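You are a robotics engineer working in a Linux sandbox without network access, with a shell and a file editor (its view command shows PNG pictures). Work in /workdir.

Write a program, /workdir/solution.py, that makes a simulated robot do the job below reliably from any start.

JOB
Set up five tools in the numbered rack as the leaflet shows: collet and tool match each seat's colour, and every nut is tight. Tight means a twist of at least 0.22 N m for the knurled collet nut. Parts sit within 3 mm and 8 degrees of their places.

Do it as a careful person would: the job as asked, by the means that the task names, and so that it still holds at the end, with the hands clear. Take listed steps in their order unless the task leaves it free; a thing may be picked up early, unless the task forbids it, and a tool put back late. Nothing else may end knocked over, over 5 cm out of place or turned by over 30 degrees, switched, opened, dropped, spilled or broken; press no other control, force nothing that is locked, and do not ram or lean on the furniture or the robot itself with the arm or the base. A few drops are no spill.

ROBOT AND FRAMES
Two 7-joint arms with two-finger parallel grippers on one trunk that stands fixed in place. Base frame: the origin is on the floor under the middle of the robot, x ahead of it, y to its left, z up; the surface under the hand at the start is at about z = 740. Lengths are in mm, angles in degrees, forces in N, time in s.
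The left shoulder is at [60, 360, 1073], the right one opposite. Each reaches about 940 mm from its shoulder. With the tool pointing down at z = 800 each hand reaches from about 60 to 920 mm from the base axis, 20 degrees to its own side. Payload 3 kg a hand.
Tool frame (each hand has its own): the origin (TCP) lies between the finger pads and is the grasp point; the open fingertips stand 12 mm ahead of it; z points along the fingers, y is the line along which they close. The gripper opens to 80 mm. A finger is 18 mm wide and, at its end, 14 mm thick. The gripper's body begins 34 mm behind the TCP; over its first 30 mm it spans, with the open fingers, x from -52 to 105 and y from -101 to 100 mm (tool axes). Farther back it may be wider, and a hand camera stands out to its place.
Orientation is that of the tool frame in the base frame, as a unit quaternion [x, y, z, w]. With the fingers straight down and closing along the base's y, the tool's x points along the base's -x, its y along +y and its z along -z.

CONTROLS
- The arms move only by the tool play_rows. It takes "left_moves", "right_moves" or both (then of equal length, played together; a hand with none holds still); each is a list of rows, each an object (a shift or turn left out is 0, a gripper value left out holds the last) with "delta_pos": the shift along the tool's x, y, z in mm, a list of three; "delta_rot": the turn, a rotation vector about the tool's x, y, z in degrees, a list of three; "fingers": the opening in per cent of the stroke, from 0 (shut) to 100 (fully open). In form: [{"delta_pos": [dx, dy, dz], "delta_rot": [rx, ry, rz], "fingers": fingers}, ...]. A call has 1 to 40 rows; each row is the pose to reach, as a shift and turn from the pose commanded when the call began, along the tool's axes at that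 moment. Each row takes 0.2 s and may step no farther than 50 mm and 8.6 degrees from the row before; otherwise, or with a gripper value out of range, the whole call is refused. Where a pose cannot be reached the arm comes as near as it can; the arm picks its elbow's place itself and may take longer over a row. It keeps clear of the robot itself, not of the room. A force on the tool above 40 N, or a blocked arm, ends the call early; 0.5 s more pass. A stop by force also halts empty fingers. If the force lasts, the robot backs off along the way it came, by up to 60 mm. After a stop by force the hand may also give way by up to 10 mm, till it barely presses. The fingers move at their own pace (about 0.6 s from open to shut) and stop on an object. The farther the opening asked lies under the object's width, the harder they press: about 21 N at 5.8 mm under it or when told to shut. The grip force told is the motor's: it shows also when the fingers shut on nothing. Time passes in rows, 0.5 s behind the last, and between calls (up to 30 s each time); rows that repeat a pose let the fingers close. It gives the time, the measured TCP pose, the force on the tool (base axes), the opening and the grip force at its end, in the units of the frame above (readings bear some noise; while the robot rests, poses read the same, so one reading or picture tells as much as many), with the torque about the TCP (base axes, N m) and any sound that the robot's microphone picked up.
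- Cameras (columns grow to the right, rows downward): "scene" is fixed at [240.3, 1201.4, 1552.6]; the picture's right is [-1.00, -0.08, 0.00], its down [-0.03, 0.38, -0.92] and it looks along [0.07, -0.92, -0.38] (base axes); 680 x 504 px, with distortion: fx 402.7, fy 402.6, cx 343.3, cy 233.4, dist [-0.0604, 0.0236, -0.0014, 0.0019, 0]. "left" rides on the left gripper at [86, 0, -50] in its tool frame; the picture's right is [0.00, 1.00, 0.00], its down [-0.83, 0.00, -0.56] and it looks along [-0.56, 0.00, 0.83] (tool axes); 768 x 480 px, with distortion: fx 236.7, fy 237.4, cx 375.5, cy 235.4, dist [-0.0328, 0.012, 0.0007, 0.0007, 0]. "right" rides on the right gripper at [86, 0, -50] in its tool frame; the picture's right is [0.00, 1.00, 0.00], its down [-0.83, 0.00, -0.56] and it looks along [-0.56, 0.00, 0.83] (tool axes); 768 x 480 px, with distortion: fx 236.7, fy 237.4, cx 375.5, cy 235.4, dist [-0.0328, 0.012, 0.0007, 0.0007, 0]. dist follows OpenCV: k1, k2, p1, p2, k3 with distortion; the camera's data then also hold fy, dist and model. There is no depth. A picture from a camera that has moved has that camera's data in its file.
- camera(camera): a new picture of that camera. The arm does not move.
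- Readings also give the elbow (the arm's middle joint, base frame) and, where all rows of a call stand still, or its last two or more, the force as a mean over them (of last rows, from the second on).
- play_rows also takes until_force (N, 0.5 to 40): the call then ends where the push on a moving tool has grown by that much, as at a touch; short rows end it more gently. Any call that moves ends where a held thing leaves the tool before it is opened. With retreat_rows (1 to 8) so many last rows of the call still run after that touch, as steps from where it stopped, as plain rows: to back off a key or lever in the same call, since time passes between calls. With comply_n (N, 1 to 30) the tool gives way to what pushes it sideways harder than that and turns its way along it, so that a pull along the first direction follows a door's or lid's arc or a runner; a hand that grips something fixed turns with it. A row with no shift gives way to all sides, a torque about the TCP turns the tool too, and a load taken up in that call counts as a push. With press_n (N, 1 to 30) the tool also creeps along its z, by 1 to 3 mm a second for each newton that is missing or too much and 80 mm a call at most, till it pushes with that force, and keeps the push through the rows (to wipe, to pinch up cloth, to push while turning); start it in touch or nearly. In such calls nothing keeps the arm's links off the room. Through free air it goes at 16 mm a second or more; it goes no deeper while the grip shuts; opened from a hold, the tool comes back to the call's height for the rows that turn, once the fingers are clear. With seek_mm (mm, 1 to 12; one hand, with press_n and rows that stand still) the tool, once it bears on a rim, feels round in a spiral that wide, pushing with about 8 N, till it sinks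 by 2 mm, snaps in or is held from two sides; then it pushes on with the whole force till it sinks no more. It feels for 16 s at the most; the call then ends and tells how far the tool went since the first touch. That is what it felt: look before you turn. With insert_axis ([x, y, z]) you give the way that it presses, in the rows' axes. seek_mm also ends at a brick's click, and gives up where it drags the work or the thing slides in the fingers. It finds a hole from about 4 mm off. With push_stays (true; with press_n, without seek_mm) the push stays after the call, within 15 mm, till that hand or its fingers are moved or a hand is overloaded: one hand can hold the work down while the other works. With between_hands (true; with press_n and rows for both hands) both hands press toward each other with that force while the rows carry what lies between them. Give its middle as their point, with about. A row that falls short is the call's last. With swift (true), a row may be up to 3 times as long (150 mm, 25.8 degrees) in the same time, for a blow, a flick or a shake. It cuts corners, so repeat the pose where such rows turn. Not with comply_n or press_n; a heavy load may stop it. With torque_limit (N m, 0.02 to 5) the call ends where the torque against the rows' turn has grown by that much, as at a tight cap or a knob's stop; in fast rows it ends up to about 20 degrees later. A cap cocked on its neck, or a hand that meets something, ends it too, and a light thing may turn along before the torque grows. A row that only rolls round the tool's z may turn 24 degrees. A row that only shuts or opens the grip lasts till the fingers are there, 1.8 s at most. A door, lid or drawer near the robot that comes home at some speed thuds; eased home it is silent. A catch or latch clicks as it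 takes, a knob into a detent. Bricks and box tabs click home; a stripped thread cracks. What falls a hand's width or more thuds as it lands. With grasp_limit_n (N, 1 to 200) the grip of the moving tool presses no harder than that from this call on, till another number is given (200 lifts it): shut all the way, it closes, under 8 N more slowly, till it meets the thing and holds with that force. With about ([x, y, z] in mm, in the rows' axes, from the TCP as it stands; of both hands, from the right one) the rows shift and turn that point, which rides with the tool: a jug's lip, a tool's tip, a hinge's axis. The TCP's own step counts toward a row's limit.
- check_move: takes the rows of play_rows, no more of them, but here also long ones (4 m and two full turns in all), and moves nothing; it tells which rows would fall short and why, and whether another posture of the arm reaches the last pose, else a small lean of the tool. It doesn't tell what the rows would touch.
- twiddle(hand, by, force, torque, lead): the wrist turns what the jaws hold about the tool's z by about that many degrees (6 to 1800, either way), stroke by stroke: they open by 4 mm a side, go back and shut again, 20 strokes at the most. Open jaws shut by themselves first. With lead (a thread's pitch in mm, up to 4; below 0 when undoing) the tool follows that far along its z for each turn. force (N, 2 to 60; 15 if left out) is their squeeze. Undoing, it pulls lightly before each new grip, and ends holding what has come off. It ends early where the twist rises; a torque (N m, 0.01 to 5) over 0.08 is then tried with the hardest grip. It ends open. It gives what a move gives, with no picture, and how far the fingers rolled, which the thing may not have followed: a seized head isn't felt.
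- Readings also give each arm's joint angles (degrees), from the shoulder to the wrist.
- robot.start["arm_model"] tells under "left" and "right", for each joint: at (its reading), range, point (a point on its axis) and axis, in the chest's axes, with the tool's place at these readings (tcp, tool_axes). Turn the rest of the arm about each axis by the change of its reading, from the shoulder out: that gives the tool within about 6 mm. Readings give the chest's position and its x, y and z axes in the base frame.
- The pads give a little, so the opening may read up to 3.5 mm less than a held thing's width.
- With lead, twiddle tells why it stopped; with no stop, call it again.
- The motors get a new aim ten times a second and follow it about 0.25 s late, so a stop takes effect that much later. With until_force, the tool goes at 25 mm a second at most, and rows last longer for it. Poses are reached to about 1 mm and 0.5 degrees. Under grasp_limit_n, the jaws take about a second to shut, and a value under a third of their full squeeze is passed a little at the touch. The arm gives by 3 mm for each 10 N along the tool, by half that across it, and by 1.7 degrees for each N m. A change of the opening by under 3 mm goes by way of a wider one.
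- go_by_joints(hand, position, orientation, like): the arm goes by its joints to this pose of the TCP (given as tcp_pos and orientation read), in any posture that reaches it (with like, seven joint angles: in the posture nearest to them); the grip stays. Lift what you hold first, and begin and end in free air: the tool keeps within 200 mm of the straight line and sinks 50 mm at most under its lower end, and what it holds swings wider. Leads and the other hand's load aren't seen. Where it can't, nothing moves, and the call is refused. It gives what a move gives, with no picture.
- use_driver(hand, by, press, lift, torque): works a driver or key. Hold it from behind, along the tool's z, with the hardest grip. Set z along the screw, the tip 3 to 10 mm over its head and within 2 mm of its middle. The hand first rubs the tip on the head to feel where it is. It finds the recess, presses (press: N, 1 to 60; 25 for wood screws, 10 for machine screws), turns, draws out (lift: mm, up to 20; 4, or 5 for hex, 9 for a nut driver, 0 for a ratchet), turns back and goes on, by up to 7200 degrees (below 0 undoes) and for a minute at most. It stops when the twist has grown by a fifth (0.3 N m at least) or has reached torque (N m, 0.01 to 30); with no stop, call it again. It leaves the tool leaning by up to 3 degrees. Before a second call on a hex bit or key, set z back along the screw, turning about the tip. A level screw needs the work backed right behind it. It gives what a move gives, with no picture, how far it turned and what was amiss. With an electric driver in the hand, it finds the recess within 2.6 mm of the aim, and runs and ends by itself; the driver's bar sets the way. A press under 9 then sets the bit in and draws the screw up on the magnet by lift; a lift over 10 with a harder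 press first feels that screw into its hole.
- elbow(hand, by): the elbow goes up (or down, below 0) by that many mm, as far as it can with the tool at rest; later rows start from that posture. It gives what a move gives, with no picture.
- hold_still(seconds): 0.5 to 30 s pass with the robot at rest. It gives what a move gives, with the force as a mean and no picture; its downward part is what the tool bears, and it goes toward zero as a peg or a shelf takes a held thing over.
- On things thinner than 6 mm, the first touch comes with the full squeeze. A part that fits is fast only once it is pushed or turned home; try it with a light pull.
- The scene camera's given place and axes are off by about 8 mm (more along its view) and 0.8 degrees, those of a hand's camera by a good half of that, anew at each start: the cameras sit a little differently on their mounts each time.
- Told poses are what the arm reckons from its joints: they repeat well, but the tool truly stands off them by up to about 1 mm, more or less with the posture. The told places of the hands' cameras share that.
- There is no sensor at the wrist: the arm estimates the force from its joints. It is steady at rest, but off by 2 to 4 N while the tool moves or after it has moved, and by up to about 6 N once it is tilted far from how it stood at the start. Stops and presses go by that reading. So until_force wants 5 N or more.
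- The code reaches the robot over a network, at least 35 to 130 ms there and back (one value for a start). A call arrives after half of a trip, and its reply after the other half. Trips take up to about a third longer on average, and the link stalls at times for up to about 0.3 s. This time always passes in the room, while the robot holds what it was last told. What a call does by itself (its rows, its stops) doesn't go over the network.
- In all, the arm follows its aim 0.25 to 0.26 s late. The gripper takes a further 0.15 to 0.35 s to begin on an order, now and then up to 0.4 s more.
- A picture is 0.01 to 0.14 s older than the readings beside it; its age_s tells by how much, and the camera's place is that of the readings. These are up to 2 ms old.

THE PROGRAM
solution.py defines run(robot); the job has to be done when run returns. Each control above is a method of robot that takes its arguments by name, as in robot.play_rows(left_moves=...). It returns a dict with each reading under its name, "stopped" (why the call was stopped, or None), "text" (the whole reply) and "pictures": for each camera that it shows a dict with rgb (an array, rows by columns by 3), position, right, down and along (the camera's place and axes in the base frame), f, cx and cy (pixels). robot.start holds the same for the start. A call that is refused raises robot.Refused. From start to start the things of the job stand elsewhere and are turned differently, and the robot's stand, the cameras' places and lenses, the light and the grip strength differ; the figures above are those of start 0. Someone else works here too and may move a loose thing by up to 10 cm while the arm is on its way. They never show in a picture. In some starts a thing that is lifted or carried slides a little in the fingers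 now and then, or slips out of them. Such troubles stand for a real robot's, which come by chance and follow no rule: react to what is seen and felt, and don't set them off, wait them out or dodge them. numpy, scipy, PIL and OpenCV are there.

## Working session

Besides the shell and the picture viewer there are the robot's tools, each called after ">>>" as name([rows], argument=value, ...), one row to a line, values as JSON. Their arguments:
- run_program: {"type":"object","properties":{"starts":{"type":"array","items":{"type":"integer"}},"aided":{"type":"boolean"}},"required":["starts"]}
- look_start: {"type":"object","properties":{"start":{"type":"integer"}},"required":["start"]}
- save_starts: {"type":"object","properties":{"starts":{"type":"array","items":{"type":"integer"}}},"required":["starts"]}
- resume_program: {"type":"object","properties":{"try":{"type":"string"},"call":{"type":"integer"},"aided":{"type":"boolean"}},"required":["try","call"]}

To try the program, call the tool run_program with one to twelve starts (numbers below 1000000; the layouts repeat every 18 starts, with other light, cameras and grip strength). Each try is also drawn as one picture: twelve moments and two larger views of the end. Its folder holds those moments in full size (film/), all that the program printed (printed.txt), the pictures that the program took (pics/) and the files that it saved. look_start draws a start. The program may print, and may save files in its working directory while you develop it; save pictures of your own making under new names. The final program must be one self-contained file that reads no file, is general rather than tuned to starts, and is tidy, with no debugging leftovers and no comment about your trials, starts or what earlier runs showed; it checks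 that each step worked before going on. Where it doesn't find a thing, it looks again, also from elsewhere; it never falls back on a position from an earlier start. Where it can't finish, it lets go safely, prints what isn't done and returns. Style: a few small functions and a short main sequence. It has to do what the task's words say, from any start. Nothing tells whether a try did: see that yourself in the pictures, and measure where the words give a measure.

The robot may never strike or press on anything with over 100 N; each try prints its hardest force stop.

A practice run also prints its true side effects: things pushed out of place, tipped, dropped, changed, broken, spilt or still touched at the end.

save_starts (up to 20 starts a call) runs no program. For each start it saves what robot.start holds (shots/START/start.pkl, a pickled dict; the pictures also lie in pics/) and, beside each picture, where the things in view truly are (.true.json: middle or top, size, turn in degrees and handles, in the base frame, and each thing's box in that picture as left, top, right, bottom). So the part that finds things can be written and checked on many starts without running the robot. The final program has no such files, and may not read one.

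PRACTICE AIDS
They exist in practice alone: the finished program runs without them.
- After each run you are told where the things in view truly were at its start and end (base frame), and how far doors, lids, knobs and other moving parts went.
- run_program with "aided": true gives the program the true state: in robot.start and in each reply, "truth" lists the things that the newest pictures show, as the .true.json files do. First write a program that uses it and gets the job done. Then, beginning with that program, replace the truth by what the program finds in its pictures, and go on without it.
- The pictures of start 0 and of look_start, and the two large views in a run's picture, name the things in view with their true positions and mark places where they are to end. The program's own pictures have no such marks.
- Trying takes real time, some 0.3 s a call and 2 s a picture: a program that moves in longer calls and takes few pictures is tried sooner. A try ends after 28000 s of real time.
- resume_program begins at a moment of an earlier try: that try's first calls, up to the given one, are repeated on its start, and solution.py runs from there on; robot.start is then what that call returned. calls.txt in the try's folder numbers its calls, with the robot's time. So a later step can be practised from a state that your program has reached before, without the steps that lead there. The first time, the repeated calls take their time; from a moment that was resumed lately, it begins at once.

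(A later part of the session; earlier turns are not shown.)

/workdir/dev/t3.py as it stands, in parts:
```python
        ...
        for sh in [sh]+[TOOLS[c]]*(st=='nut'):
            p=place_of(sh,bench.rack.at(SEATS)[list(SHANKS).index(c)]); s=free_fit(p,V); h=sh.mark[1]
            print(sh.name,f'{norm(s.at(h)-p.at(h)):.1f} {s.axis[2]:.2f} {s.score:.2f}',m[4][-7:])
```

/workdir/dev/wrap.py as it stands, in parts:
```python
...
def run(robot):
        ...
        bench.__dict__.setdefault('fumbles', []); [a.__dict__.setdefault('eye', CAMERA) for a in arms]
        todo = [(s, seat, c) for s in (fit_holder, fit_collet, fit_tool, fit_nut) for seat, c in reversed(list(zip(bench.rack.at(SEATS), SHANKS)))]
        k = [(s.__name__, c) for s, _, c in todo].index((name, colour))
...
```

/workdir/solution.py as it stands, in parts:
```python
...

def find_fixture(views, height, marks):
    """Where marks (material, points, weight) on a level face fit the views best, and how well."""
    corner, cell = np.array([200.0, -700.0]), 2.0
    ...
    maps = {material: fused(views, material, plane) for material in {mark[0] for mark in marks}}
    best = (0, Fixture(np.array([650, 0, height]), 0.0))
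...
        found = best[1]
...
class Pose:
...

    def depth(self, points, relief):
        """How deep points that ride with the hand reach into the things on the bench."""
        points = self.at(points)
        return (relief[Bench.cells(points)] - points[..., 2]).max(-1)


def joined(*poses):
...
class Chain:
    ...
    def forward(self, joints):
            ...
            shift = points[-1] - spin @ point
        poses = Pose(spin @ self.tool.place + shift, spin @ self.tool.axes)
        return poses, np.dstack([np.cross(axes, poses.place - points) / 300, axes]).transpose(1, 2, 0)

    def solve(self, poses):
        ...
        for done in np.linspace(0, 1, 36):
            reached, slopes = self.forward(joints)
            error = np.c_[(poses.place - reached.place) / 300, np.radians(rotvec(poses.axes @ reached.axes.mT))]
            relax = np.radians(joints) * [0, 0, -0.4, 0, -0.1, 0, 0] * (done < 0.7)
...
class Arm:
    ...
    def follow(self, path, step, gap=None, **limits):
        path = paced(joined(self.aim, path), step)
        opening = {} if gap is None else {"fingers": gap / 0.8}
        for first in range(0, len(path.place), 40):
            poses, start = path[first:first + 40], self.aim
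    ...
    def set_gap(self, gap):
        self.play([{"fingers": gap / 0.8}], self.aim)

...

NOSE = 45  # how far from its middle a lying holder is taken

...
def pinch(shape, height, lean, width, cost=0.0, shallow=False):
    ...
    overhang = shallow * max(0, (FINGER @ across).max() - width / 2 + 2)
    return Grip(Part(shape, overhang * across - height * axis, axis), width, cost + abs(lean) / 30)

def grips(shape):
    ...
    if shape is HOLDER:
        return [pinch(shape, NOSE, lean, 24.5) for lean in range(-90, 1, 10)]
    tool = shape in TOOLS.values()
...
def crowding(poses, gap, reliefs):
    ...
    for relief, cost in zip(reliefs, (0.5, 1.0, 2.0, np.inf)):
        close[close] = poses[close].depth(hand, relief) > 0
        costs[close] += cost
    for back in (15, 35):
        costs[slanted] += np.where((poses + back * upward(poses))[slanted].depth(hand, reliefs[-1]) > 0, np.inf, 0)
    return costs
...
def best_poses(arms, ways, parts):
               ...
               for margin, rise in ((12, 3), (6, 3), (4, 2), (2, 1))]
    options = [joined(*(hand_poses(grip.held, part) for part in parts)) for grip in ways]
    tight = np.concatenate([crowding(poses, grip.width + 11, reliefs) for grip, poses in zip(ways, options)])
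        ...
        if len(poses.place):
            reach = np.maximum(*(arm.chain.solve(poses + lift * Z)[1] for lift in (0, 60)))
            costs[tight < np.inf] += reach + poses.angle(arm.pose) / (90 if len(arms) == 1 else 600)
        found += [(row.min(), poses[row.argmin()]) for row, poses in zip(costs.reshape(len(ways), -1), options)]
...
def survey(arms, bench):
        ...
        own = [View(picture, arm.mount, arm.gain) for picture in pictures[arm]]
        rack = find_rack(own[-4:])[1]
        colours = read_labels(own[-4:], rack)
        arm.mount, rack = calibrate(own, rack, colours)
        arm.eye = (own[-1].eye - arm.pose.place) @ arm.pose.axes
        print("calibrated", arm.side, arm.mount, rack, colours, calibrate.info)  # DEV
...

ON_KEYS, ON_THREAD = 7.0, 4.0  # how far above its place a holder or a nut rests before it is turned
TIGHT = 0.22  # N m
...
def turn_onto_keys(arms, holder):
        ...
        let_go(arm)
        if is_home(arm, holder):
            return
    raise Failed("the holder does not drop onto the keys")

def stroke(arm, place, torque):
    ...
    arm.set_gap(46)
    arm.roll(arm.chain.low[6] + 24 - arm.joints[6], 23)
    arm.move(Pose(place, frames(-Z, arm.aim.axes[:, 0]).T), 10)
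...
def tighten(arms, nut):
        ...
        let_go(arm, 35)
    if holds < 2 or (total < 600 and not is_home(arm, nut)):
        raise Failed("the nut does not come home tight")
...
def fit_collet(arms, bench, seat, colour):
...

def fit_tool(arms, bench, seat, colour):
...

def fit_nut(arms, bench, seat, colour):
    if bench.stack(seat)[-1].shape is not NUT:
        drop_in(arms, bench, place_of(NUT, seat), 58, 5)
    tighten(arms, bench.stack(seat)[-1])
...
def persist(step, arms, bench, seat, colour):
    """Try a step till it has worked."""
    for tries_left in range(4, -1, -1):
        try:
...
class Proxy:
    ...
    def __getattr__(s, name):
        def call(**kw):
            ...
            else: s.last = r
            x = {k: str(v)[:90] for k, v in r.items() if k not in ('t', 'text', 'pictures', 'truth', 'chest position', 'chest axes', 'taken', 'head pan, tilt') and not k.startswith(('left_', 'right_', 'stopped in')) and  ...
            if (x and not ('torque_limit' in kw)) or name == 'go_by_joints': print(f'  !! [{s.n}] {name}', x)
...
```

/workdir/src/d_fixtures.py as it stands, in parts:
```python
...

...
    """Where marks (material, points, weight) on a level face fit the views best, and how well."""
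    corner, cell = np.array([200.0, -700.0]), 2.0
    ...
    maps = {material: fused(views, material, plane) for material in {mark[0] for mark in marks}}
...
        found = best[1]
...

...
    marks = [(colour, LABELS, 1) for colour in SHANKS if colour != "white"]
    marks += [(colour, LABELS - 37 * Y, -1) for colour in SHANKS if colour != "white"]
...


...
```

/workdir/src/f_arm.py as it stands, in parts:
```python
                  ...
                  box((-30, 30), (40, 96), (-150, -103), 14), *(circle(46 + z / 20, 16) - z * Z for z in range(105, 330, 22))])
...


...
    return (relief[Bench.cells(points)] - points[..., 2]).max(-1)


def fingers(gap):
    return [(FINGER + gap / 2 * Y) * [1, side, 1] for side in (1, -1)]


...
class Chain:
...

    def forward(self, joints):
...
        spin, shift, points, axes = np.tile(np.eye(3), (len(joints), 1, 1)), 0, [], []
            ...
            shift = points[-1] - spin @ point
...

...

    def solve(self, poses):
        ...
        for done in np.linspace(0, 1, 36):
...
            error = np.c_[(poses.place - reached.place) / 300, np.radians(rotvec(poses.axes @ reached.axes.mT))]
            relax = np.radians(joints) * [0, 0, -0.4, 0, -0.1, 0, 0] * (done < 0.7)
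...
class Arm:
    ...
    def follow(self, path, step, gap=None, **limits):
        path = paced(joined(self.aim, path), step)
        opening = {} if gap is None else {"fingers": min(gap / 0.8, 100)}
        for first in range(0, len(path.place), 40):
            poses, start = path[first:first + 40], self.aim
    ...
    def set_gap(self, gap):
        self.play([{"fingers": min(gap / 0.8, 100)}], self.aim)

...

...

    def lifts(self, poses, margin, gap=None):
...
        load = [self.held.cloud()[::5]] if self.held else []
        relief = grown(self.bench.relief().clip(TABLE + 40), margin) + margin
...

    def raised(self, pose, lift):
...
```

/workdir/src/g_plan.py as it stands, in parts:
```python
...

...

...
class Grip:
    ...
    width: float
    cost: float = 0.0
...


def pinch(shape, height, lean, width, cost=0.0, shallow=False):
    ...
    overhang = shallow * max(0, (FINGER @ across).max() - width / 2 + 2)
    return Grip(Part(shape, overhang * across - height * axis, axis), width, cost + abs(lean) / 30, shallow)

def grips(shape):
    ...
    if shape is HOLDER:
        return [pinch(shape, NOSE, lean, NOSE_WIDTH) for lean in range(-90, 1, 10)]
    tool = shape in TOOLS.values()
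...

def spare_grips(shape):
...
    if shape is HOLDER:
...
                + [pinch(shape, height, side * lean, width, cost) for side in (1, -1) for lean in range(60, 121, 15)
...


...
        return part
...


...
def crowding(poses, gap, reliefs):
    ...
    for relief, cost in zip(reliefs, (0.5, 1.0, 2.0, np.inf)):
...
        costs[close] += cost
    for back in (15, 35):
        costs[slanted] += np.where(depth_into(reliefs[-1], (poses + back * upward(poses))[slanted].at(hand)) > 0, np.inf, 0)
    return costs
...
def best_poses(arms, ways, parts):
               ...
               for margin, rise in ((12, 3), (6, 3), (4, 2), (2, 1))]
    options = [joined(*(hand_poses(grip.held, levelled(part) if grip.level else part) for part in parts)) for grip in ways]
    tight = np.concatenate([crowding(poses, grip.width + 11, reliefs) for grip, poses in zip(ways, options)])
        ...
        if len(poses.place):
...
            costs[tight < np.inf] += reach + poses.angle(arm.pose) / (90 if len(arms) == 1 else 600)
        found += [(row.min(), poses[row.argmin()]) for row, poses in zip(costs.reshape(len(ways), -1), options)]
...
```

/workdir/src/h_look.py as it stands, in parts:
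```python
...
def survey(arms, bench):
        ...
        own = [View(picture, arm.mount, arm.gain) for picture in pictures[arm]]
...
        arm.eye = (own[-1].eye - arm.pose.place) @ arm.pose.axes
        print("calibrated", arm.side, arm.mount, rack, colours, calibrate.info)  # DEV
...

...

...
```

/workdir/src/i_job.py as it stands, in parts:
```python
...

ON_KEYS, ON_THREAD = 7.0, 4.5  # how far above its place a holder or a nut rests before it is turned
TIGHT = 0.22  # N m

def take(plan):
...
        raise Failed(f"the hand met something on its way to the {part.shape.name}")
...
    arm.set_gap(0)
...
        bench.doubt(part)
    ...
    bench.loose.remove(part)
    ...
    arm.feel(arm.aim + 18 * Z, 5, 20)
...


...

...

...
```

```bash
cd /workdir; python - <<'E'
from ed import *
# --- rack search near a known place
rep('''def find_fixture(views, height, marks):
    """Where marks (material, points, weight) on a level face fit the views best, and how well."""''','''def find_fixture(views, height, marks, near=None):
    """Where marks (material, points, weight) on a level face fit the views best, and how well."""''')
rep('''    best = (0, Fixture(np.array([650, 0, height]), 0.0))
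    for reach, step, swing, notch in (((300, 560), 8, 30, 3), ((12, 60), 2, 3, 0.5), ((4, 4), 0.5, 1, 0.2)):''','''    best = (0, near or Fixture(np.array([650, 0, height]), 0.0))
    rounds = [((30, 30), 2, 3, 0.5)] if near else [((300, 560), 8, 30, 3), ((12, 90), 2, 3, 0.5)]
    for reach, step, swing, notch in rounds + [((4, 4), 0.5, 1, 0.2)]:''')
fn('find_rack','''def find_rack(views, near=None):
    marks = [(colour, LABELS, 1) for colour in SHANKS if colour != "white"]
    marks += [(colour, LABELS - 37 * Y, -1) for colour in SHANKS if colour != "white"]
    beyond = lattice([-25, 0, 25], [-240, -220, 220, 240], [0]).reshape(-1, 3)
    marks += [("yellow", np.vstack([SEATS - 21 * Y, SEATS + 21 * Y]), 1), ("white", LABELS - 37 * Y, 1), ("steel", beyond, -1)]
    return find_fixture(views, RACK_TOP, marks + 3 * rectangle("steel", 42, 190), near)
''')
rep('''        rack = find_rack(own[-4:])[1]
        colours = read_labels(own[-4:], rack)
        arm.mount, rack = calibrate(own, rack, colours)
''','''        arm.mount, rack = calibrate(own, find_rack(own[-4:], rack)[1], colours)
''')
# --- forearm
rep('''    def forward(self, joints):
        """The hand's poses in many postures, and how each joint shifts and turns it there."""''','''    def forward(self, joints):
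        """The hand's poses in many postures, and a point on each joint's axis and that axis."""''')
rep('''        poses = Pose(spin @ self.tool.place + shift, spin @ self.tool.axes)
        return poses, np.dstack([np.cross(axes, poses.place - points) / 300, axes]).transpose(1, 2, 0)
''','''        return Pose(spin @ self.tool.place + shift, spin @ self.tool.axes), points, axes

    def forearm(self, joints):
        """Points on the underside of the forearm and the wrist, which bulge to their left, in many postures."""
        _, points, axes = self.forward(joints)
        back, left = unit(points[3] - points[5]), axes[5] * np.sign(self.axes[5, 1])
        middles = [points[5] + b * back + l * left for b, l in ((0, 0), (0, 40), (0, 78), (65, 78), (130, 55), (195, 15), (260, 0))]
        return np.hstack([middle[:, None] + KNUCKLE for middle in middles])
''')
rep('''            reached, slopes = self.forward(joints)
''','''            reached, points, axes = self.forward(joints)
            slopes = np.dstack([np.cross(axes, reached.place - points) / 300, axes]).transpose(1, 2, 0)
''')
rep('''

def fingers(gap):''','''KNUCKLE = np.vstack([circle(58 * np.sin(a), int(1 + 14 * np.sin(a))) - 58 * np.cos(a) * Z for a in (0, 0.4, 0.8, 1.3)])


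def depth_into(relief, points):
    """How deep sets of points reach into the things on the bench."""
    return (relief[Bench.cells(points)] - points[..., 2]).max(-1)


def fingers(gap):''')
rep('''
    def depth(self, points, relief):
        """How deep points that ride with the hand reach into the things on the bench."""
        points = self.at(points)
        return (relief[Bench.cells(points)] - points[..., 2]).max(-1)
''','')
rep("close[close] = poses[close].depth(hand, relief) > 0","close[close] = depth_into(relief, poses[close].at(hand)) > 0")
rep("np.where((poses + back * upward(poses))[slanted].depth(hand, reliefs[-1]) > 0, np.inf, 0)","np.where(depth_into(reliefs[-1], (poses + back * upward(poses))[slanted].at(hand)) > 0, np.inf, 0)")
fn('lifts','''    def lifts(self, poses, margin, gap=None):
        """How far poses have to rise for the arm and its load to clear everything by a margin."""
        load = [self.held.cloud()[::5]] if self.held else []
        relief = grown(self.bench.relief().clip(TABLE + 40), margin) + margin
        hand = joined(poses).at(np.vstack([PALM, *fingers(gap or self.gap), *load]))
        forearm = self.chain.forearm(self.chain.solve(joined(poses))[0])
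        return depth_into(relief, np.hstack([hand, forearm])).clip(0).reshape(poses.place.shape[:-1])
''')
rep('''            reach = np.maximum(*(arm.chain.solve(poses + lift * Z)[1] for lift in (0, 60)))
''','''            joints, reach = arm.chain.solve(poses)
            reach = np.maximum(reach, arm.chain.solve(poses + 60 * Z)[1])
            reach += np.interp(depth_into(reliefs[0], arm.chain.forearm(joints)), [-25, 0], [0, 2], right=np.inf)
''')
rep("hand_poses(grip.held, part) for part in parts","hand_poses(grip.held, levelled(part) if grip.level else part) for part in parts")
rep('''    cost: float = 0.0
''','''    cost: float = 0.0
    level: bool = False  # whether it takes a lying part as if that lay level
''')
rep("width, cost + abs(lean) / 30)","width, cost + abs(lean) / 30, shallow)")
fn('spare_grips','''def spare_grips(shape):
    """Further grips, with which a part can be taken to a better spot: across it, or from end to end of it or its flange."""
    if shape is HOLDER:
        return ([Grip(Part(shape, 28.7 * Z - 15.5 * axis, axis), 18, 3, True) for axis in (Y, -Y)]
                + [pinch(shape, height, side * lean, width, cost) for side in (1, -1) for lean in range(60, 121, 15)
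                   for height, width, cost in ((14, 45.5, 0), (-6, 30, 0.5), (-14, 28, 1))])
    radius = shape.radii.max()
    return ([Grip(Part(shape, (reach - radius) * Z, axis), 2 * shape.half, reach / 3, True)
             for reach in np.array([14, 17]) + radius / 5 for axis in (Y, -Y)]
            + [pinch(shape, 3, side * lean, 2 * radius, 1, True) for side in (1, -1) for lean in range(45, 136, 15)])


def levelled(part):
    """A part that lies a little aslant as it would lie if it were tipped level."""
    if abs(part.axis[2]) > 0.35:
        return part
    axis, radius = unit(part.axis * [1, 1, 0]), part.shape.radii.max()
    return replace(part, middle=part.middle + radius * part.axis[2] * axis + (radius - part.shape.depth(part.axis)) * Z, axis=axis)
''')
fn('take','''def take(plan):
    """Grip a part and lift it clear. Fingers that close along a part that lies aslant first tip it level."""
    arm, part, pose, width, bench = plan.arm, plan.part, plan.pose, plan.grip.width, plan.arm.bench
    taken = levelled(part) if plan.grip.held.axis[1] else part
    entry = pose + (part.axis[2] - taken.axis[2]) * (pose.place[2] - TABLE) * (0.1 * Z - taken.axis)
    arm.go(entry + 40 * upward(pose), gap=width + 11)
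    arm.move(entry + max(arm.aim.place[2] - pose.place[2] - 25, 30) * upward(pose), 12)
    if arm.feel(entry, 5, 8) and norm(arm.pose.place - entry.place) > 4:
        arm.move(entry + 40 * upward(pose), 12)
        raise Failed(f"the hand met something on its way to the {part.shape.name}")
    if norm(entry.place - pose.place) > 1:
        arm.feel(pose, 3, 15)
    arm.set_gap(0)
    print(f"take {part.shape.name} {arm.side} width {width} gap {arm.gap} lean {LEAN(plan.grip.held):.0f} cost {plan.cost:.1f} off {(arm.pose.place - pose.place) @ pose.axes} z {pose.axes[:, 2]} q {arm.joints}")  # DEV
    if not 0.85 * width - 1.1 < arm.gap < 1.09 * width:
        let_go(arm, width)
        bench.doubt(part)
        raise Failed(f"the fingers did not get hold of the {part.shape.name}")
    bench.loose.remove(part)
    arm.held = (pose + pose.axes @ ((arm.pose.place - pose.place) @ pose.axes * [1, 0, 1])).inside(taken)
    if part.axis[2] < 0.5 and (shift := way_out(part, bench)).any():
        arm.feel(joined(pose + 4 * Z, pose + 4 * Z + shift), 5, 15)
    arm.feel(arm.aim + 18 * Z, 5, 20)
    if width == NOSE_WIDTH:
        rear_up(arm)
    else:
        arm.move(arm.raised(arm.aim, 40), 15)
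''')
rep("NOSE = 45  # how far from its middle a lying holder is taken","NOSE, NOSE_WIDTH = 45, 24.5  # how far from its middle a holder is taken, and how thick it is there")
rep("pinch(shape, NOSE, lean, 24.5)","pinch(shape, NOSE, lean, NOSE_WIDTH)")
rep('{"fingers": gap / 0.8}\n','{"fingers": min(gap / 0.8, 100)}\n')
rep('[{"fingers": gap / 0.8}]','[{"fingers": min(gap / 0.8, 100)}]')
# --- checks
fn('free_fit','')
fn('is_home','''def is_there(arm, part):
    """Whether the hand that has just left a part sees it in its place; if not, it looks again from two more sides."""
    def shows(views):
        print(f"there {part.shape.name} {centred(part, views, shifts).score:.2f}", TRUE(arm, part))  # DEV
        return centred(part, views, shifts).score > 0.33

    shifts = lattice([-1.5, 0, 1.5], [-1.5, 0, 1.5], range(-3, 10, 2)).reshape(-1, 3)
    return shows([arm.view()]) or shows(arm.look_at(part.at(part.shape.half), arm.pose, 100, (-65, 65)))
''')
fn('insert','''def insert(arm, part, drop, depth, slack):
    """Let the part in the hand go a drop above its place, or a slack higher. A depth above that, it can meet a rim."""
    goal = replace(part, middle=part.middle + drop * Z)
    for reach in (1, 2, 3):
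        for _ in range(3):
            pose = placing(arm, [goal])
            arm.go(pose + (depth + 14) * Z)
            if not check_hold(arm):
                break
        nudges = lattice(range(-reach, reach + 1), np.arange(1 - reach, reach) * 0.9, [0]).reshape(-1, 3)
        for nudge in sorted(nudges, key=norm)[:9 * reach] @ upright(pose).T * (5 if part.shape is HOLDER else 1.3):
            arm.move(pose + nudge + (depth + 8) * Z, 10)
            arm.feel(pose + nudge, 4 if depth > 40 else 2.5, 9 if part.shape is HOLDER else 6)
            print(f"insert {goal.shape.name} nudge {nudge} off {arm.pose.place - pose.place} q {arm.joints}")  # DEV
            if arm.pose.place[2] - pose.place[2] < slack:
                arm.bench.seated.append(part)
                return let_go(arm)
            arm.move(pose + nudge + (depth + 10) * Z, 10)
    raise Failed(f"the {part.shape.name} does not go in")


def upright(pose):
    """The axes of a hand once it is stood with its fingers straight down."""
    return frames(-Z, np.cross(Z, pose.axes[:, 1])).T


def stands_proud(arm, part):
    """Whether the fingertips meet something a little above where a seated part's top should be."""
    gap, margin = (20, 1) if part.shape is NUT else (2, 2.5)
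    pose = Pose(part.at(part.shape.half + margin + FINGER[:, 2].max()), upright(arm.aim))
    arm.go(pose + 22 * Z, gap)
    proud = arm.feel(pose, 4, 7)
    print(f"proud {proud} {arm.pose.place - pose.place}")  # DEV
    arm.move(pose + 22 * Z, 12)
    return proud
''')
rep('''        if is_home(arm, holder):
            return
    raise Failed("the holder does not drop''','''        if not stands_proud(arm, holder):
            return
    raise Failed("the holder does not drop''')
rep("(total < 600 and not is_home(arm, nut))","(total < 600 and stands_proud(arm, nut))")
fn('fit_holder','''def fit_holder(arms, bench, seat, colour):
    if not bench.stack(seat):
        arm = fetch(arms, bench, place_of(HOLDER, seat + ON_KEYS * Z))
        check_hold(arm)
        insert(arm, place_of(HOLDER, seat), drop=ON_KEYS, depth=66, slack=18)
    turn_onto_keys(arms, bench.stack(seat)[0])
''')
fn('drop_in','''def drop_in(arms, bench, shape, seat, depth, slack):
    """Put a collet or a tool into its place and make sure that it sits there."""
    arm = nearest(arms, seat)
    if bench.stack(seat)[-1].shape is not shape:
        arm = fetch(arms, bench, place_of(shape, seat + 2.5 * Z))
        insert(arm, place_of(shape, seat), 2.5, depth, slack)
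    part = bench.stack(seat)[-1]
    if not is_there(arm, part):
        bench.unseat(part)
        raise Failed(f"the {shape.name} is not in its place")
    if stands_proud(arm, part):
        raise Failed(f"the {shape.name} stands too high")
''')
rep("drop_in(arms, bench, place_of(COLLETS[colour], seat), 19.5, 9)","drop_in(arms, bench, COLLETS[colour], seat, depth=19.5, slack=9)")
rep("drop_in(arms, bench, place_of(TOOLS[colour], seat), 29.5, 16)","drop_in(arms, bench, TOOLS[colour], seat, depth=29.5, slack=16)")
rep("        drop_in(arms, bench, place_of(NUT, seat), 58, 5)","        arm = fetch(arms, bench, place_of(NUT, seat + ON_THREAD * Z))\n        insert(arm, place_of(NUT, seat), drop=ON_THREAD, depth=58, slack=5)")
rep("ON_KEYS, ON_THREAD = 7.0, 4.0","ON_KEYS, ON_THREAD = 7.0, 4.5")
rep("    arm.roll(arm.chain.low[6] + 24 - arm.joints[6], 23)","    arm.roll(-140 - arm.wrist_roll(), 23)")
rep('''    def lifts(self''','''    def wrist_roll(self):
        """How far the hand is rolled from the middle of its wrist's range."""
        chain = self.chain
        return np.sign(chain.axes[6] @ chain.tool.axes[:, 2]) * (self.joints[6] - (chain.low[6] + chain.high[6]) / 2)

    def lifts(self''')
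rep('''        if not 29 < arm.gap''' if False else "range(4, -1, -1)","range(7, -1, -1)")
E
sed -i "s/'taken', 'head pan, tilt')/'taken', 'head pan, tilt', 'stops so far', 'hardest press of base, trunk or arm so far')/" dev/wrap.py
sed -i 's/seat: |Not done/seat: |leant|Not done/' sm.sh
sed -i 's/d=P.depth(np.vstack(\[PALM,\*fingers(g.width+11)\]),reliefs\[-1\])/d=depth_into(reliefs[-1],P.at(np.vstack([PALM,*fingers(g.width+11)])))/' dev/lib.py
cat > dev/t6.py <<'E'
from lib import *
_,arms,B,_=state('025_start36',213); a=arms[0]; print(a.chain.axes.round(2).tolist())
for q in ([20.3,57.7,-15.5,77.9,-33.9,54.3,0],[20.66,70.91,-10.88,57.68,-46.93,78.82,0]):
    F=a.chain.forearm(np.array([q]))[0]; R=grown(B.relief(),12); d=R[Bench.cells(F)]-F[:,2]; print(d.max(),F[d.argmax()],d.argmax()//len(KNUCKLE))
for run,n,sh,k,dz in (('025_start36',213,HOLDER,0,7),('025_start49',243,HOLDER,0,7),('025_start46',401,COLLETS['blue'],3,2.5)):
    _,arms,B,_=state(run,n); P=[p for p in B.loose if p.shape is sh]
    pl=best_route(arms,P,place_of(sh,B.rack.at(SEATS)[k]+dz*Z)); print(pl.cost,pl.grip.width,LEAN(pl.grip.held),pl.pose.axes[:,2],pl.goals[0].axis)
for run in sorted(glob.glob('/workdir/runs/02[05]*')):
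    V,arms,B=rviews(run.split('/')[-1],30)
    for v in V: v.remount(np.zeros(6))
    s,r=find_rack(V); print(run[-2:],f'{s:.2f}',(r.top-B.rack.top)[:2],[f'{find_rack(V,Fixture(r.top+d*Y,r.yaw))[0]:.2f}' for d in(-74,74)],read_labels(V,r)==tuple(SHANKS))
E
python dev/t6.py
```

```text
[[0.0, 0.0, -1.0], [0.02, 1.0, 0.0], [-0.05, 0.0, -1.0], [0.02, 1.0, -0.0], [-0.81, 0.02, 0.58], [0.02, 1.0, -0.0], [0.0, 0.0, 1.0]]
-85.00862546274811 [641.53 228.12 953.51] 0
-77.08797694640134 [675.87 198.2  889.09] 0
3.079903099291527 18 -0.0 [ 0.  0. -1.] [0.71 0.71 0.  ]
3.1300704521949227 18 180.0 [-0. -0. -1.] [1. 0. 0.]
7.024255802036277 32.0 -0.0 [ 0.32  0.13 -0.94] [1. 0. 0.]
18 3.30 [-0.48  1.57] ['1.82', '2.36'] True
21 2.69 [-5.81  3.99] ['1.48', '2.00'] True
26 3.35 [1.96 3.16] ['1.67', '2.41'] True
36 2.90 [5.56 1.86] ['1.38', '1.85'] True
42 2.00 [ 1.69 34.29] ['0.97', '1.40'] True
46 2.68 [-1.22 -0.11] ['1.11', '1.72'] True
48 2.90 [-3.52 -2.64] ['1.43', '2.17'] True
49 3.21 [ 1.86 -2.42] ['1.59', '2.31'] True
52 2.86 [-1.52 -0.42] ['1.60', '2.31'] True
```

```bash
cd /workdir && ls && wc -l src/* && cat build.sh && cat sm.sh seg.sh
```

```text
build.sh
crop.py
dev
ed.py
lg.sh
mont.py
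pics
pm.py
runs
seg.sh
shots
sm.sh
solution.py
src
start0
tab.py
v
   60 src/a_head.py
  124 src/b_shapes.py
   87 src/c_view.py
  200 src/d_fixtures.py
   92 src/e_parts.py
  260 src/f_arm.py
  148 src/g_plan.py
  153 src/h_look.py
  269 src/i_job.py
 1393 total
#!/bin/bash
# build.sh final | build.sh dev [try call nsteps [experiment.py]]
cd /workdir
if [ "$1" = final ]; then cat src/*.py | grep -v '# DEV' > solution.py
else { cat src/*.py dev/wrap.py; if [ -n "$2" ]; then echo "RESUME = ('$2', $3, $4)"; [ -n "$5" ] && cat $5; else echo "RESUME = None"; fi; } > solution.py; fi
python -c "exec(open('solution.py').read())" && wc -l solution.py
#!/bin/bash
# summary of failures per run
for d in "$@"; do echo "## $d"; awk '/^== /{c=$2" "$5} /seat: |leant|Not done|All five|Error|^end t/{sub(/^(\[[0-9]*\] )*/,""); sub(/Still to.*/,""); sub(/; the commanded.*/,""); print c": "$0}' $d/log.txt | cut -c1-150; done
#!/bin/bash
# seg.sh run fromcall tocall
./lg.sh runs/$1/log.txt | awk -v a=$2 -v b=$3 'BEGIN{p=(a==0)} /^== /{p=($5>=a && $5<b)} p && NF' | sed -E 's/ tilt 0$//' | cut -c1-${4:-150}
```

```bash
cd /workdir && cat src/a_head.py src/b_shapes.py src/c_view.py
```

```text
"""Set up five tools in the numbered rack: holders, then collets, then tools, then nuts, done up tight.

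Lengths are in mm and angles in degrees; places are in the base frame unless said otherwise.
"""
import contextlib
import functools
import itertools
from dataclasses import dataclass, replace

import cv2
import numpy as np
from scipy import ndimage
from scipy.optimize import approx_fprime, least_squares
from scipy.spatial import cKDTree
from scipy.spatial.transform import Rotation, Slerp

X, Y, Z = np.eye(3)
TABLE = 740.0


# ---------------------------------------------------------------- geometry

def norm(v):
    return np.linalg.norm(v, axis=-1)


def unit(v):
    return v / np.maximum(norm(v), 1e-9)[..., None]


def turn(axis, degrees):
    return Rotation.from_rotvec(np.multiply.outer(np.radians(degrees), axis)).as_matrix()


def rotvec(matrix):
    return np.degrees(Rotation.from_matrix(matrix).as_rotvec())


def down(yaw=0.0, pitch=0.0):
    """Tool axes with the fingers down; a positive pitch leans the fingers toward the camera's side."""
    return turn(Z, yaw) @ np.diag([-1.0, 1.0, -1.0]) @ turn(Y, pitch)


def lattice(xs, ys, zs):
    return np.stack(np.meshgrid(xs, ys, zs, indexing="ij"), -1).astype(float)


def circle(radius, count):
    angles = np.arange(count) * 2 * np.pi / count
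    return radius * np.c_[np.cos(angles), np.sin(angles), np.zeros(count)]


def frames(axes, toward):
    """Frames, as rows, with z along the axes and x as near to a given way as can be."""
    side = unit(np.cross(axes, toward))
    return np.stack([np.cross(side, axes), side, axes], -2)


def disc(radius):
    return np.uint8(np.hypot(*np.ogrid[-radius:radius + 1, -radius:radius + 1]) < radius + 0.5)


# ---------------------------------------------------------------- what the things look like

WOOD = np.array([0.60, 0.46, 0.34])
SHANKS = {"red": 8, "yellow": 6, "green": 12, "blue": 7, "white": 10}
FLUTES = {"red": "mirror", "yellow": "mirror", "green": "mirror", "blue": "black", "white": "black"}
MATERIALS = [*SHANKS, "steel", "slate", "black", "wood", "mirror"]
RACK_TOP = TABLE + 72
SEATS = lattice([0], np.arange(2, -3, -1) * 74, [0]).reshape(-1, 3)  # from the middle of the rack's top
LABELS = SEATS + [-32.8, 21.5, 0]
RANDOM = np.random.default_rng(0)


class Shape:
    """A turned part. Its profile runs from the bottom round the outside into the bore: (height, radius, material)."""

    def __init__(self, name, profile, mark, rests):
        self.name, self.profile = name, profile
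        self.mark = mark  # its most telling patch: material, height, size
        self.rests = rests  # the tilts at which it can lie
        self.heights, self.radii = np.array([row[:2] for row in profile], float).T
        self.half = self.heights.max()
        self.cloud = self.surface(2.0)[0]

    def surface(self, step):
        points, labels = [], []
        for (h0, r0, _), (h1, r1, material) in itertools.pairwise(self.profile):
            for h, r in np.linspace((h0, r0), (h1, r1), int(np.hypot(h1 - h0, r1 - r0) / step) + 2):
                points.append(circle(r, int(2 * np.pi * r / step) + 1) + h * Z)
                labels += [MATERIALS.index(material)] * len(points[-1])
        return np.vstack(points), np.array(labels)

    def depth(self, axes):
        """How far below its middle the part reaches."""
        up = np.clip(axes[..., 2:], -1, 1)
        return (self.radii * np.sqrt(1 - up ** 2) - self.heights * up).max(-1)

    def sketches(self):
        """The sketches for every 6 degrees between the part's axis and the line of sight."""
        cell = norm(self.cloud).max() / 70
        points, labels = self.surface(cell / 2)
        rings = [circle(radius, 300) + height * Z for height, radius in zip(self.heights, self.radii)]
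        flanks = [points[points[:, 1] == 0] @ turn(Z, angle) for angle in (90, -90)]
        sides = (sketch(points, labels, np.vstack(rings + flanks), angle, cell) for angle in range(0, 181, 6))
        return [np.array(column) for column in zip(*sides)]


def sketch(points, labels, curves, angle, cell):
    """What shows of a surface from one side: patches and their materials, edges with their normals and materials."""
    def cells(places):
        return tuple((np.rint(places @ frame[:, :2] / cell).astype(int) + 80).T)

    def spread(weights, pairs):
        total = np.cumsum(weights * (np.arange(161) >= 80))
        rows, columns = np.divmod(np.searchsorted(total, (np.arange(pairs) + RANDOM.random(pairs)) / pairs * total[-1]), 161)
        return np.tile(rows, 2), np.tile(columns, 2)

    def mirrored(vectors):
        return np.float32(vectors * np.repeat([[1, 1, 1], [1, -1, 1]], len(vectors) // 2, 0))

    frame = turn(Y, angle)
    order = np.argsort(points @ frame[:, 2])
    nearest = np.full((161, 161), -1)
    nearest[cells(points[order])] = order
    image, depth = np.where(nearest < 0, -1, labels[nearest]), np.where(nearest < 0, -99, points[nearest] @ frame[:, 2])
    normals, share, rim = np.zeros(image.shape + (3,)), np.zeros(image.shape), np.zeros(image.shape, bool)
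    for label in np.unique(image)[1:]:
        patch = ndimage.binary_opening(image == label)
        slope = np.stack(np.gradient(cv2.GaussianBlur(patch.astype(float), None, 2)), -1)
        normals[patch] = -unit(slope[patch]) @ frame.T[:2]
        rim |= patch & ~ndimage.binary_erosion(patch)
        share[patch] = 3 if MATERIALS[label] in SHANKS else 0.5 if MATERIALS[label] == "mirror" else 1
    inner, edge = spread(share * ~rim, 24), spread(share * rim, 52)
    curves = curves[curves @ frame[:, 2] > ndimage.minimum_filter(depth, 3)[cells(curves)] - cell]
    edges = curves[cKDTree(curves @ frame[:, :2] / cell + 80).query(np.transpose(edge) + normals[edge] @ frame[:, :2] / 2)[1]]
    return mirrored(points[nearest[inner]]), image[inner], mirrored(edges), mirrored(normals[edge]), image[edge]


def collet_shape(colour):
    bore = SHANKS[colour] / 2 + 0.2
    profile = [(-10, 0, ""), (-10, bore, "black"), (-16, bore, "black"), (-16, 6.5, "mirror"), (7, 9.5, "mirror"),
               (8, 8.8, "mirror"), (16, 8.8, colour), (16, bore, colour), (0, bore, "black"), (0, 0, "black")]
    return Shape(f"{colour} collet", profile, (colour, 14, 7), (0, 83, 180))


def tool_shape(colour):
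    radius, flutes = SHANKS[colour] / 2, FLUTES[colour]
    profile = [(-37.5, 0, ""), (-37.5, radius, "mirror"), (-1, radius, "mirror"), (9, radius, colour),
               (12, radius, "mirror"), (36, radius, flutes), (37.5, 0, flutes)]
    return Shape(f"{colour} tool", profile, (colour, 4, 4), (90,))


HOLDER = Shape("holder", [(-61, 0, ""), (-61, 4, "black"), (-56, 5.2, "black"), (-53, 3, "black"), (-46, 3, "black"),
                          (-46, 7.5, "black"), (-43, 8.2, "black"), (6.5, 15.9, "steel"), (6.5, 23, "black"),
                          (24.5, 23, "black"), (24.5, 12, "black"), (48.5, 12, "black"), (61.5, 12.4, "mirror"),
                          (61.5, 10, "black"), (40, 7, "black"), (40, 0, "black")],
               ("black", 20, 14), (0, 15, 76, 90, 180))
NUT = Shape("nut", [(6, 0, ""), (6, 12, "black"), (-12, 12, "black"), (-12, 17, "steel"), (9, 17, "mirror"),
                    (12, 14.5, "mirror"), (12, 6.8, "steel"), (7, 6.8, "black"), (7, 0, "black")],
            ("steel", 12, 11), (0, 90, 180))
COLLETS = {colour: collet_shape(colour) for colour in SHANKS}
TOOLS = {colour: tool_shape(colour) for colour in SHANKS}


@dataclass(eq=False)
class Part:
    shape: Shape
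    middle: np.ndarray
    axis: np.ndarray
    score: float = 1.0

    def at(self, height):
        return self.middle + height * self.axis

    def cloud(self):
        return self.middle + self.shape.cloud @ frames(self.axis, X + 0.1 * Y)

    def core(self):
        """Points along the axis and the part's radius at each."""
        heights = np.linspace(-0.7, 0.7, 9) * self.shape.half
        cloud = self.shape.cloud
        return self.at(heights[:, None]), np.array([norm(cloud[abs(cloud[:, 2] - h) < 2, :2]).max() for h in heights])


# ---------------------------------------------------------------- pictures

class View:
    """A hand camera's picture, corrected for its mount and its colour cast, with each pixel's likely material."""

    def __init__(self, picture, mount, gain):
        self.picture = picture
        self.remount(mount)
        self.log = np.log(picture["rgb"] * gain + 0.02).astype(np.float32)
        looks = materials(cv2.GaussianBlur(self.log, None, 0.6))
        self.materials = np.uint8(255 * np.vstack([looks[material] for material in MATERIALS]))
        self.clear = np.zeros(self.log.shape[:2], np.float32)  # where the gripper hides nothing
        self.clear[3:285, 3:-3] = 1

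    def remount(self, mount):
        told = np.array([self.picture[axis] for axis in ("right", "down", "along")]).T
        self.axes = told @ turn(mount[3:], 1)
        self.eye = self.picture["position"] + told @ mount[:3]

    def unmask(self, palm, *fingers):
        """Open the view between and beside the fingers, given by their points, down to the edge of the palm."""
        self.clear[3:int(self.pixels(palm)[0, 1]), 3:-3] = 1
        for finger in fingers:
            cv2.fillConvexPoly(self.clear, cv2.convexHull(np.int32(self.pixels(finger).round())), 0)

    def pixels(self, points):
        f, fy, cx, cy = (float(self.picture[name]) for name in ("f", "fy", "cx", "cy"))
        k1, k2, p1, p2, k3 = map(float, self.picture["dist"])
        local = (np.float32(points) - np.float32(self.eye)) @ np.float32(self.axes)
        depth = np.maximum(local[..., 2], 1)
        x, y = local[..., 0] / depth, local[..., 1] / depth
        r = np.minimum(x * x + y * y, 5)
        scale = 1 + r * (k1 + r * (k2 + r * k3)) + 2 * (p1 * y + p2 * x)
        return np.stack([f * (x * scale + p2 * r) + cx, fy * (y * scale + p1 * r) + cy], -1)

    def looks_like(self, material, pixels):
        """How much pixels look like a material, given by its name or by a number for each pixel."""
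        number = MATERIALS.index(material) if isinstance(material, str) else material
        return sample(self.materials, pixels + np.float32(np.multiply.outer(number, [0, len(self.log)]))) / np.float32(255)


def materials(log):
    """How much each pixel looks like each material, from 0 to 1."""
    def over(value, limit, softness=0.05):
        return 0.5 + 0.5 * np.tanh((value - limit) / (2 * softness))

    light = np.exp(log).mean(2)
    redness, blueness = log[..., 0] - log[..., 1], log[..., 2] - log[..., 1]
    grey = over(0.19, np.hypot(redness - 0.05, blueness + 0.04), 0.02)
    wood = over(0.2, np.hypot(redness - 0.3, blueness + 0.38), 0.02) * over(light, 0.11, 0.015)
    lit, area = (cv2.GaussianBlur(image, None, 25) + 0.02 for image in (wood * light / 0.48, wood))
    light = light / (lit / area) ** 0.8  # the wood nearby tells how deep the shade is
    return {"red": over(redness, 0.6) * over(blueness, -0.5) * over(light, 0.12, 0.02),
            "yellow": over(-0.75, blueness) * over(0.42, redness, 0.02) * over(light, 0.2, 0.02),
            "green": over(-0.12, redness) * over(-0.2, blueness),
            "blue": over(-0.1, redness) * over(blueness, 0.17),
            "white": grey * over(light, 0.42),
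            "steel": grey * over(light, 0.27, 0.03),
            "slate": grey * over(0.45, light, 0.03),
            "mirror": 0.5 + 0.5 * grey * over(light, 0.2, 0.03),
            "black": over(0.22, light, 0.025),
            "wood": wood}


def colour_gain(pictures):
    """The gain per colour that gives the bench's wood its usual look."""
    return WOOD / np.median(np.vstack([picture["rgb"][:285:4, ::4].reshape(-1, 3) for picture in pictures]), 0)


def sample(image, pixels):
    """Bilinear values of an image at any array of pixel places; 0 outside it."""
    flat = pixels.reshape(-1, 2)
    padded = np.pad(flat, ((0, -len(flat) % 512), (0, 0))).reshape(-1, 512, 2)
    values = cv2.remap(image, padded, None, cv2.INTER_LINEAR).reshape((-1,) + image.shape[2:])
    return values[:len(flat)].reshape(pixels.shape[:-1] + image.shape[2:])


def fused(views, material, points):
    """How much points in space look like a material, trusting most the views from right above them."""
    total, weights = 0, 1e-3
    for view in views:
        pixels = view.pixels(points)
        weight = sample(view.clear, pixels) * unit(np.float32(view.eye - points))[..., 2] ** 8
        total, weights = total + weight * view.looks_like(material, pixels), weights + weight
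    return total / weights
```

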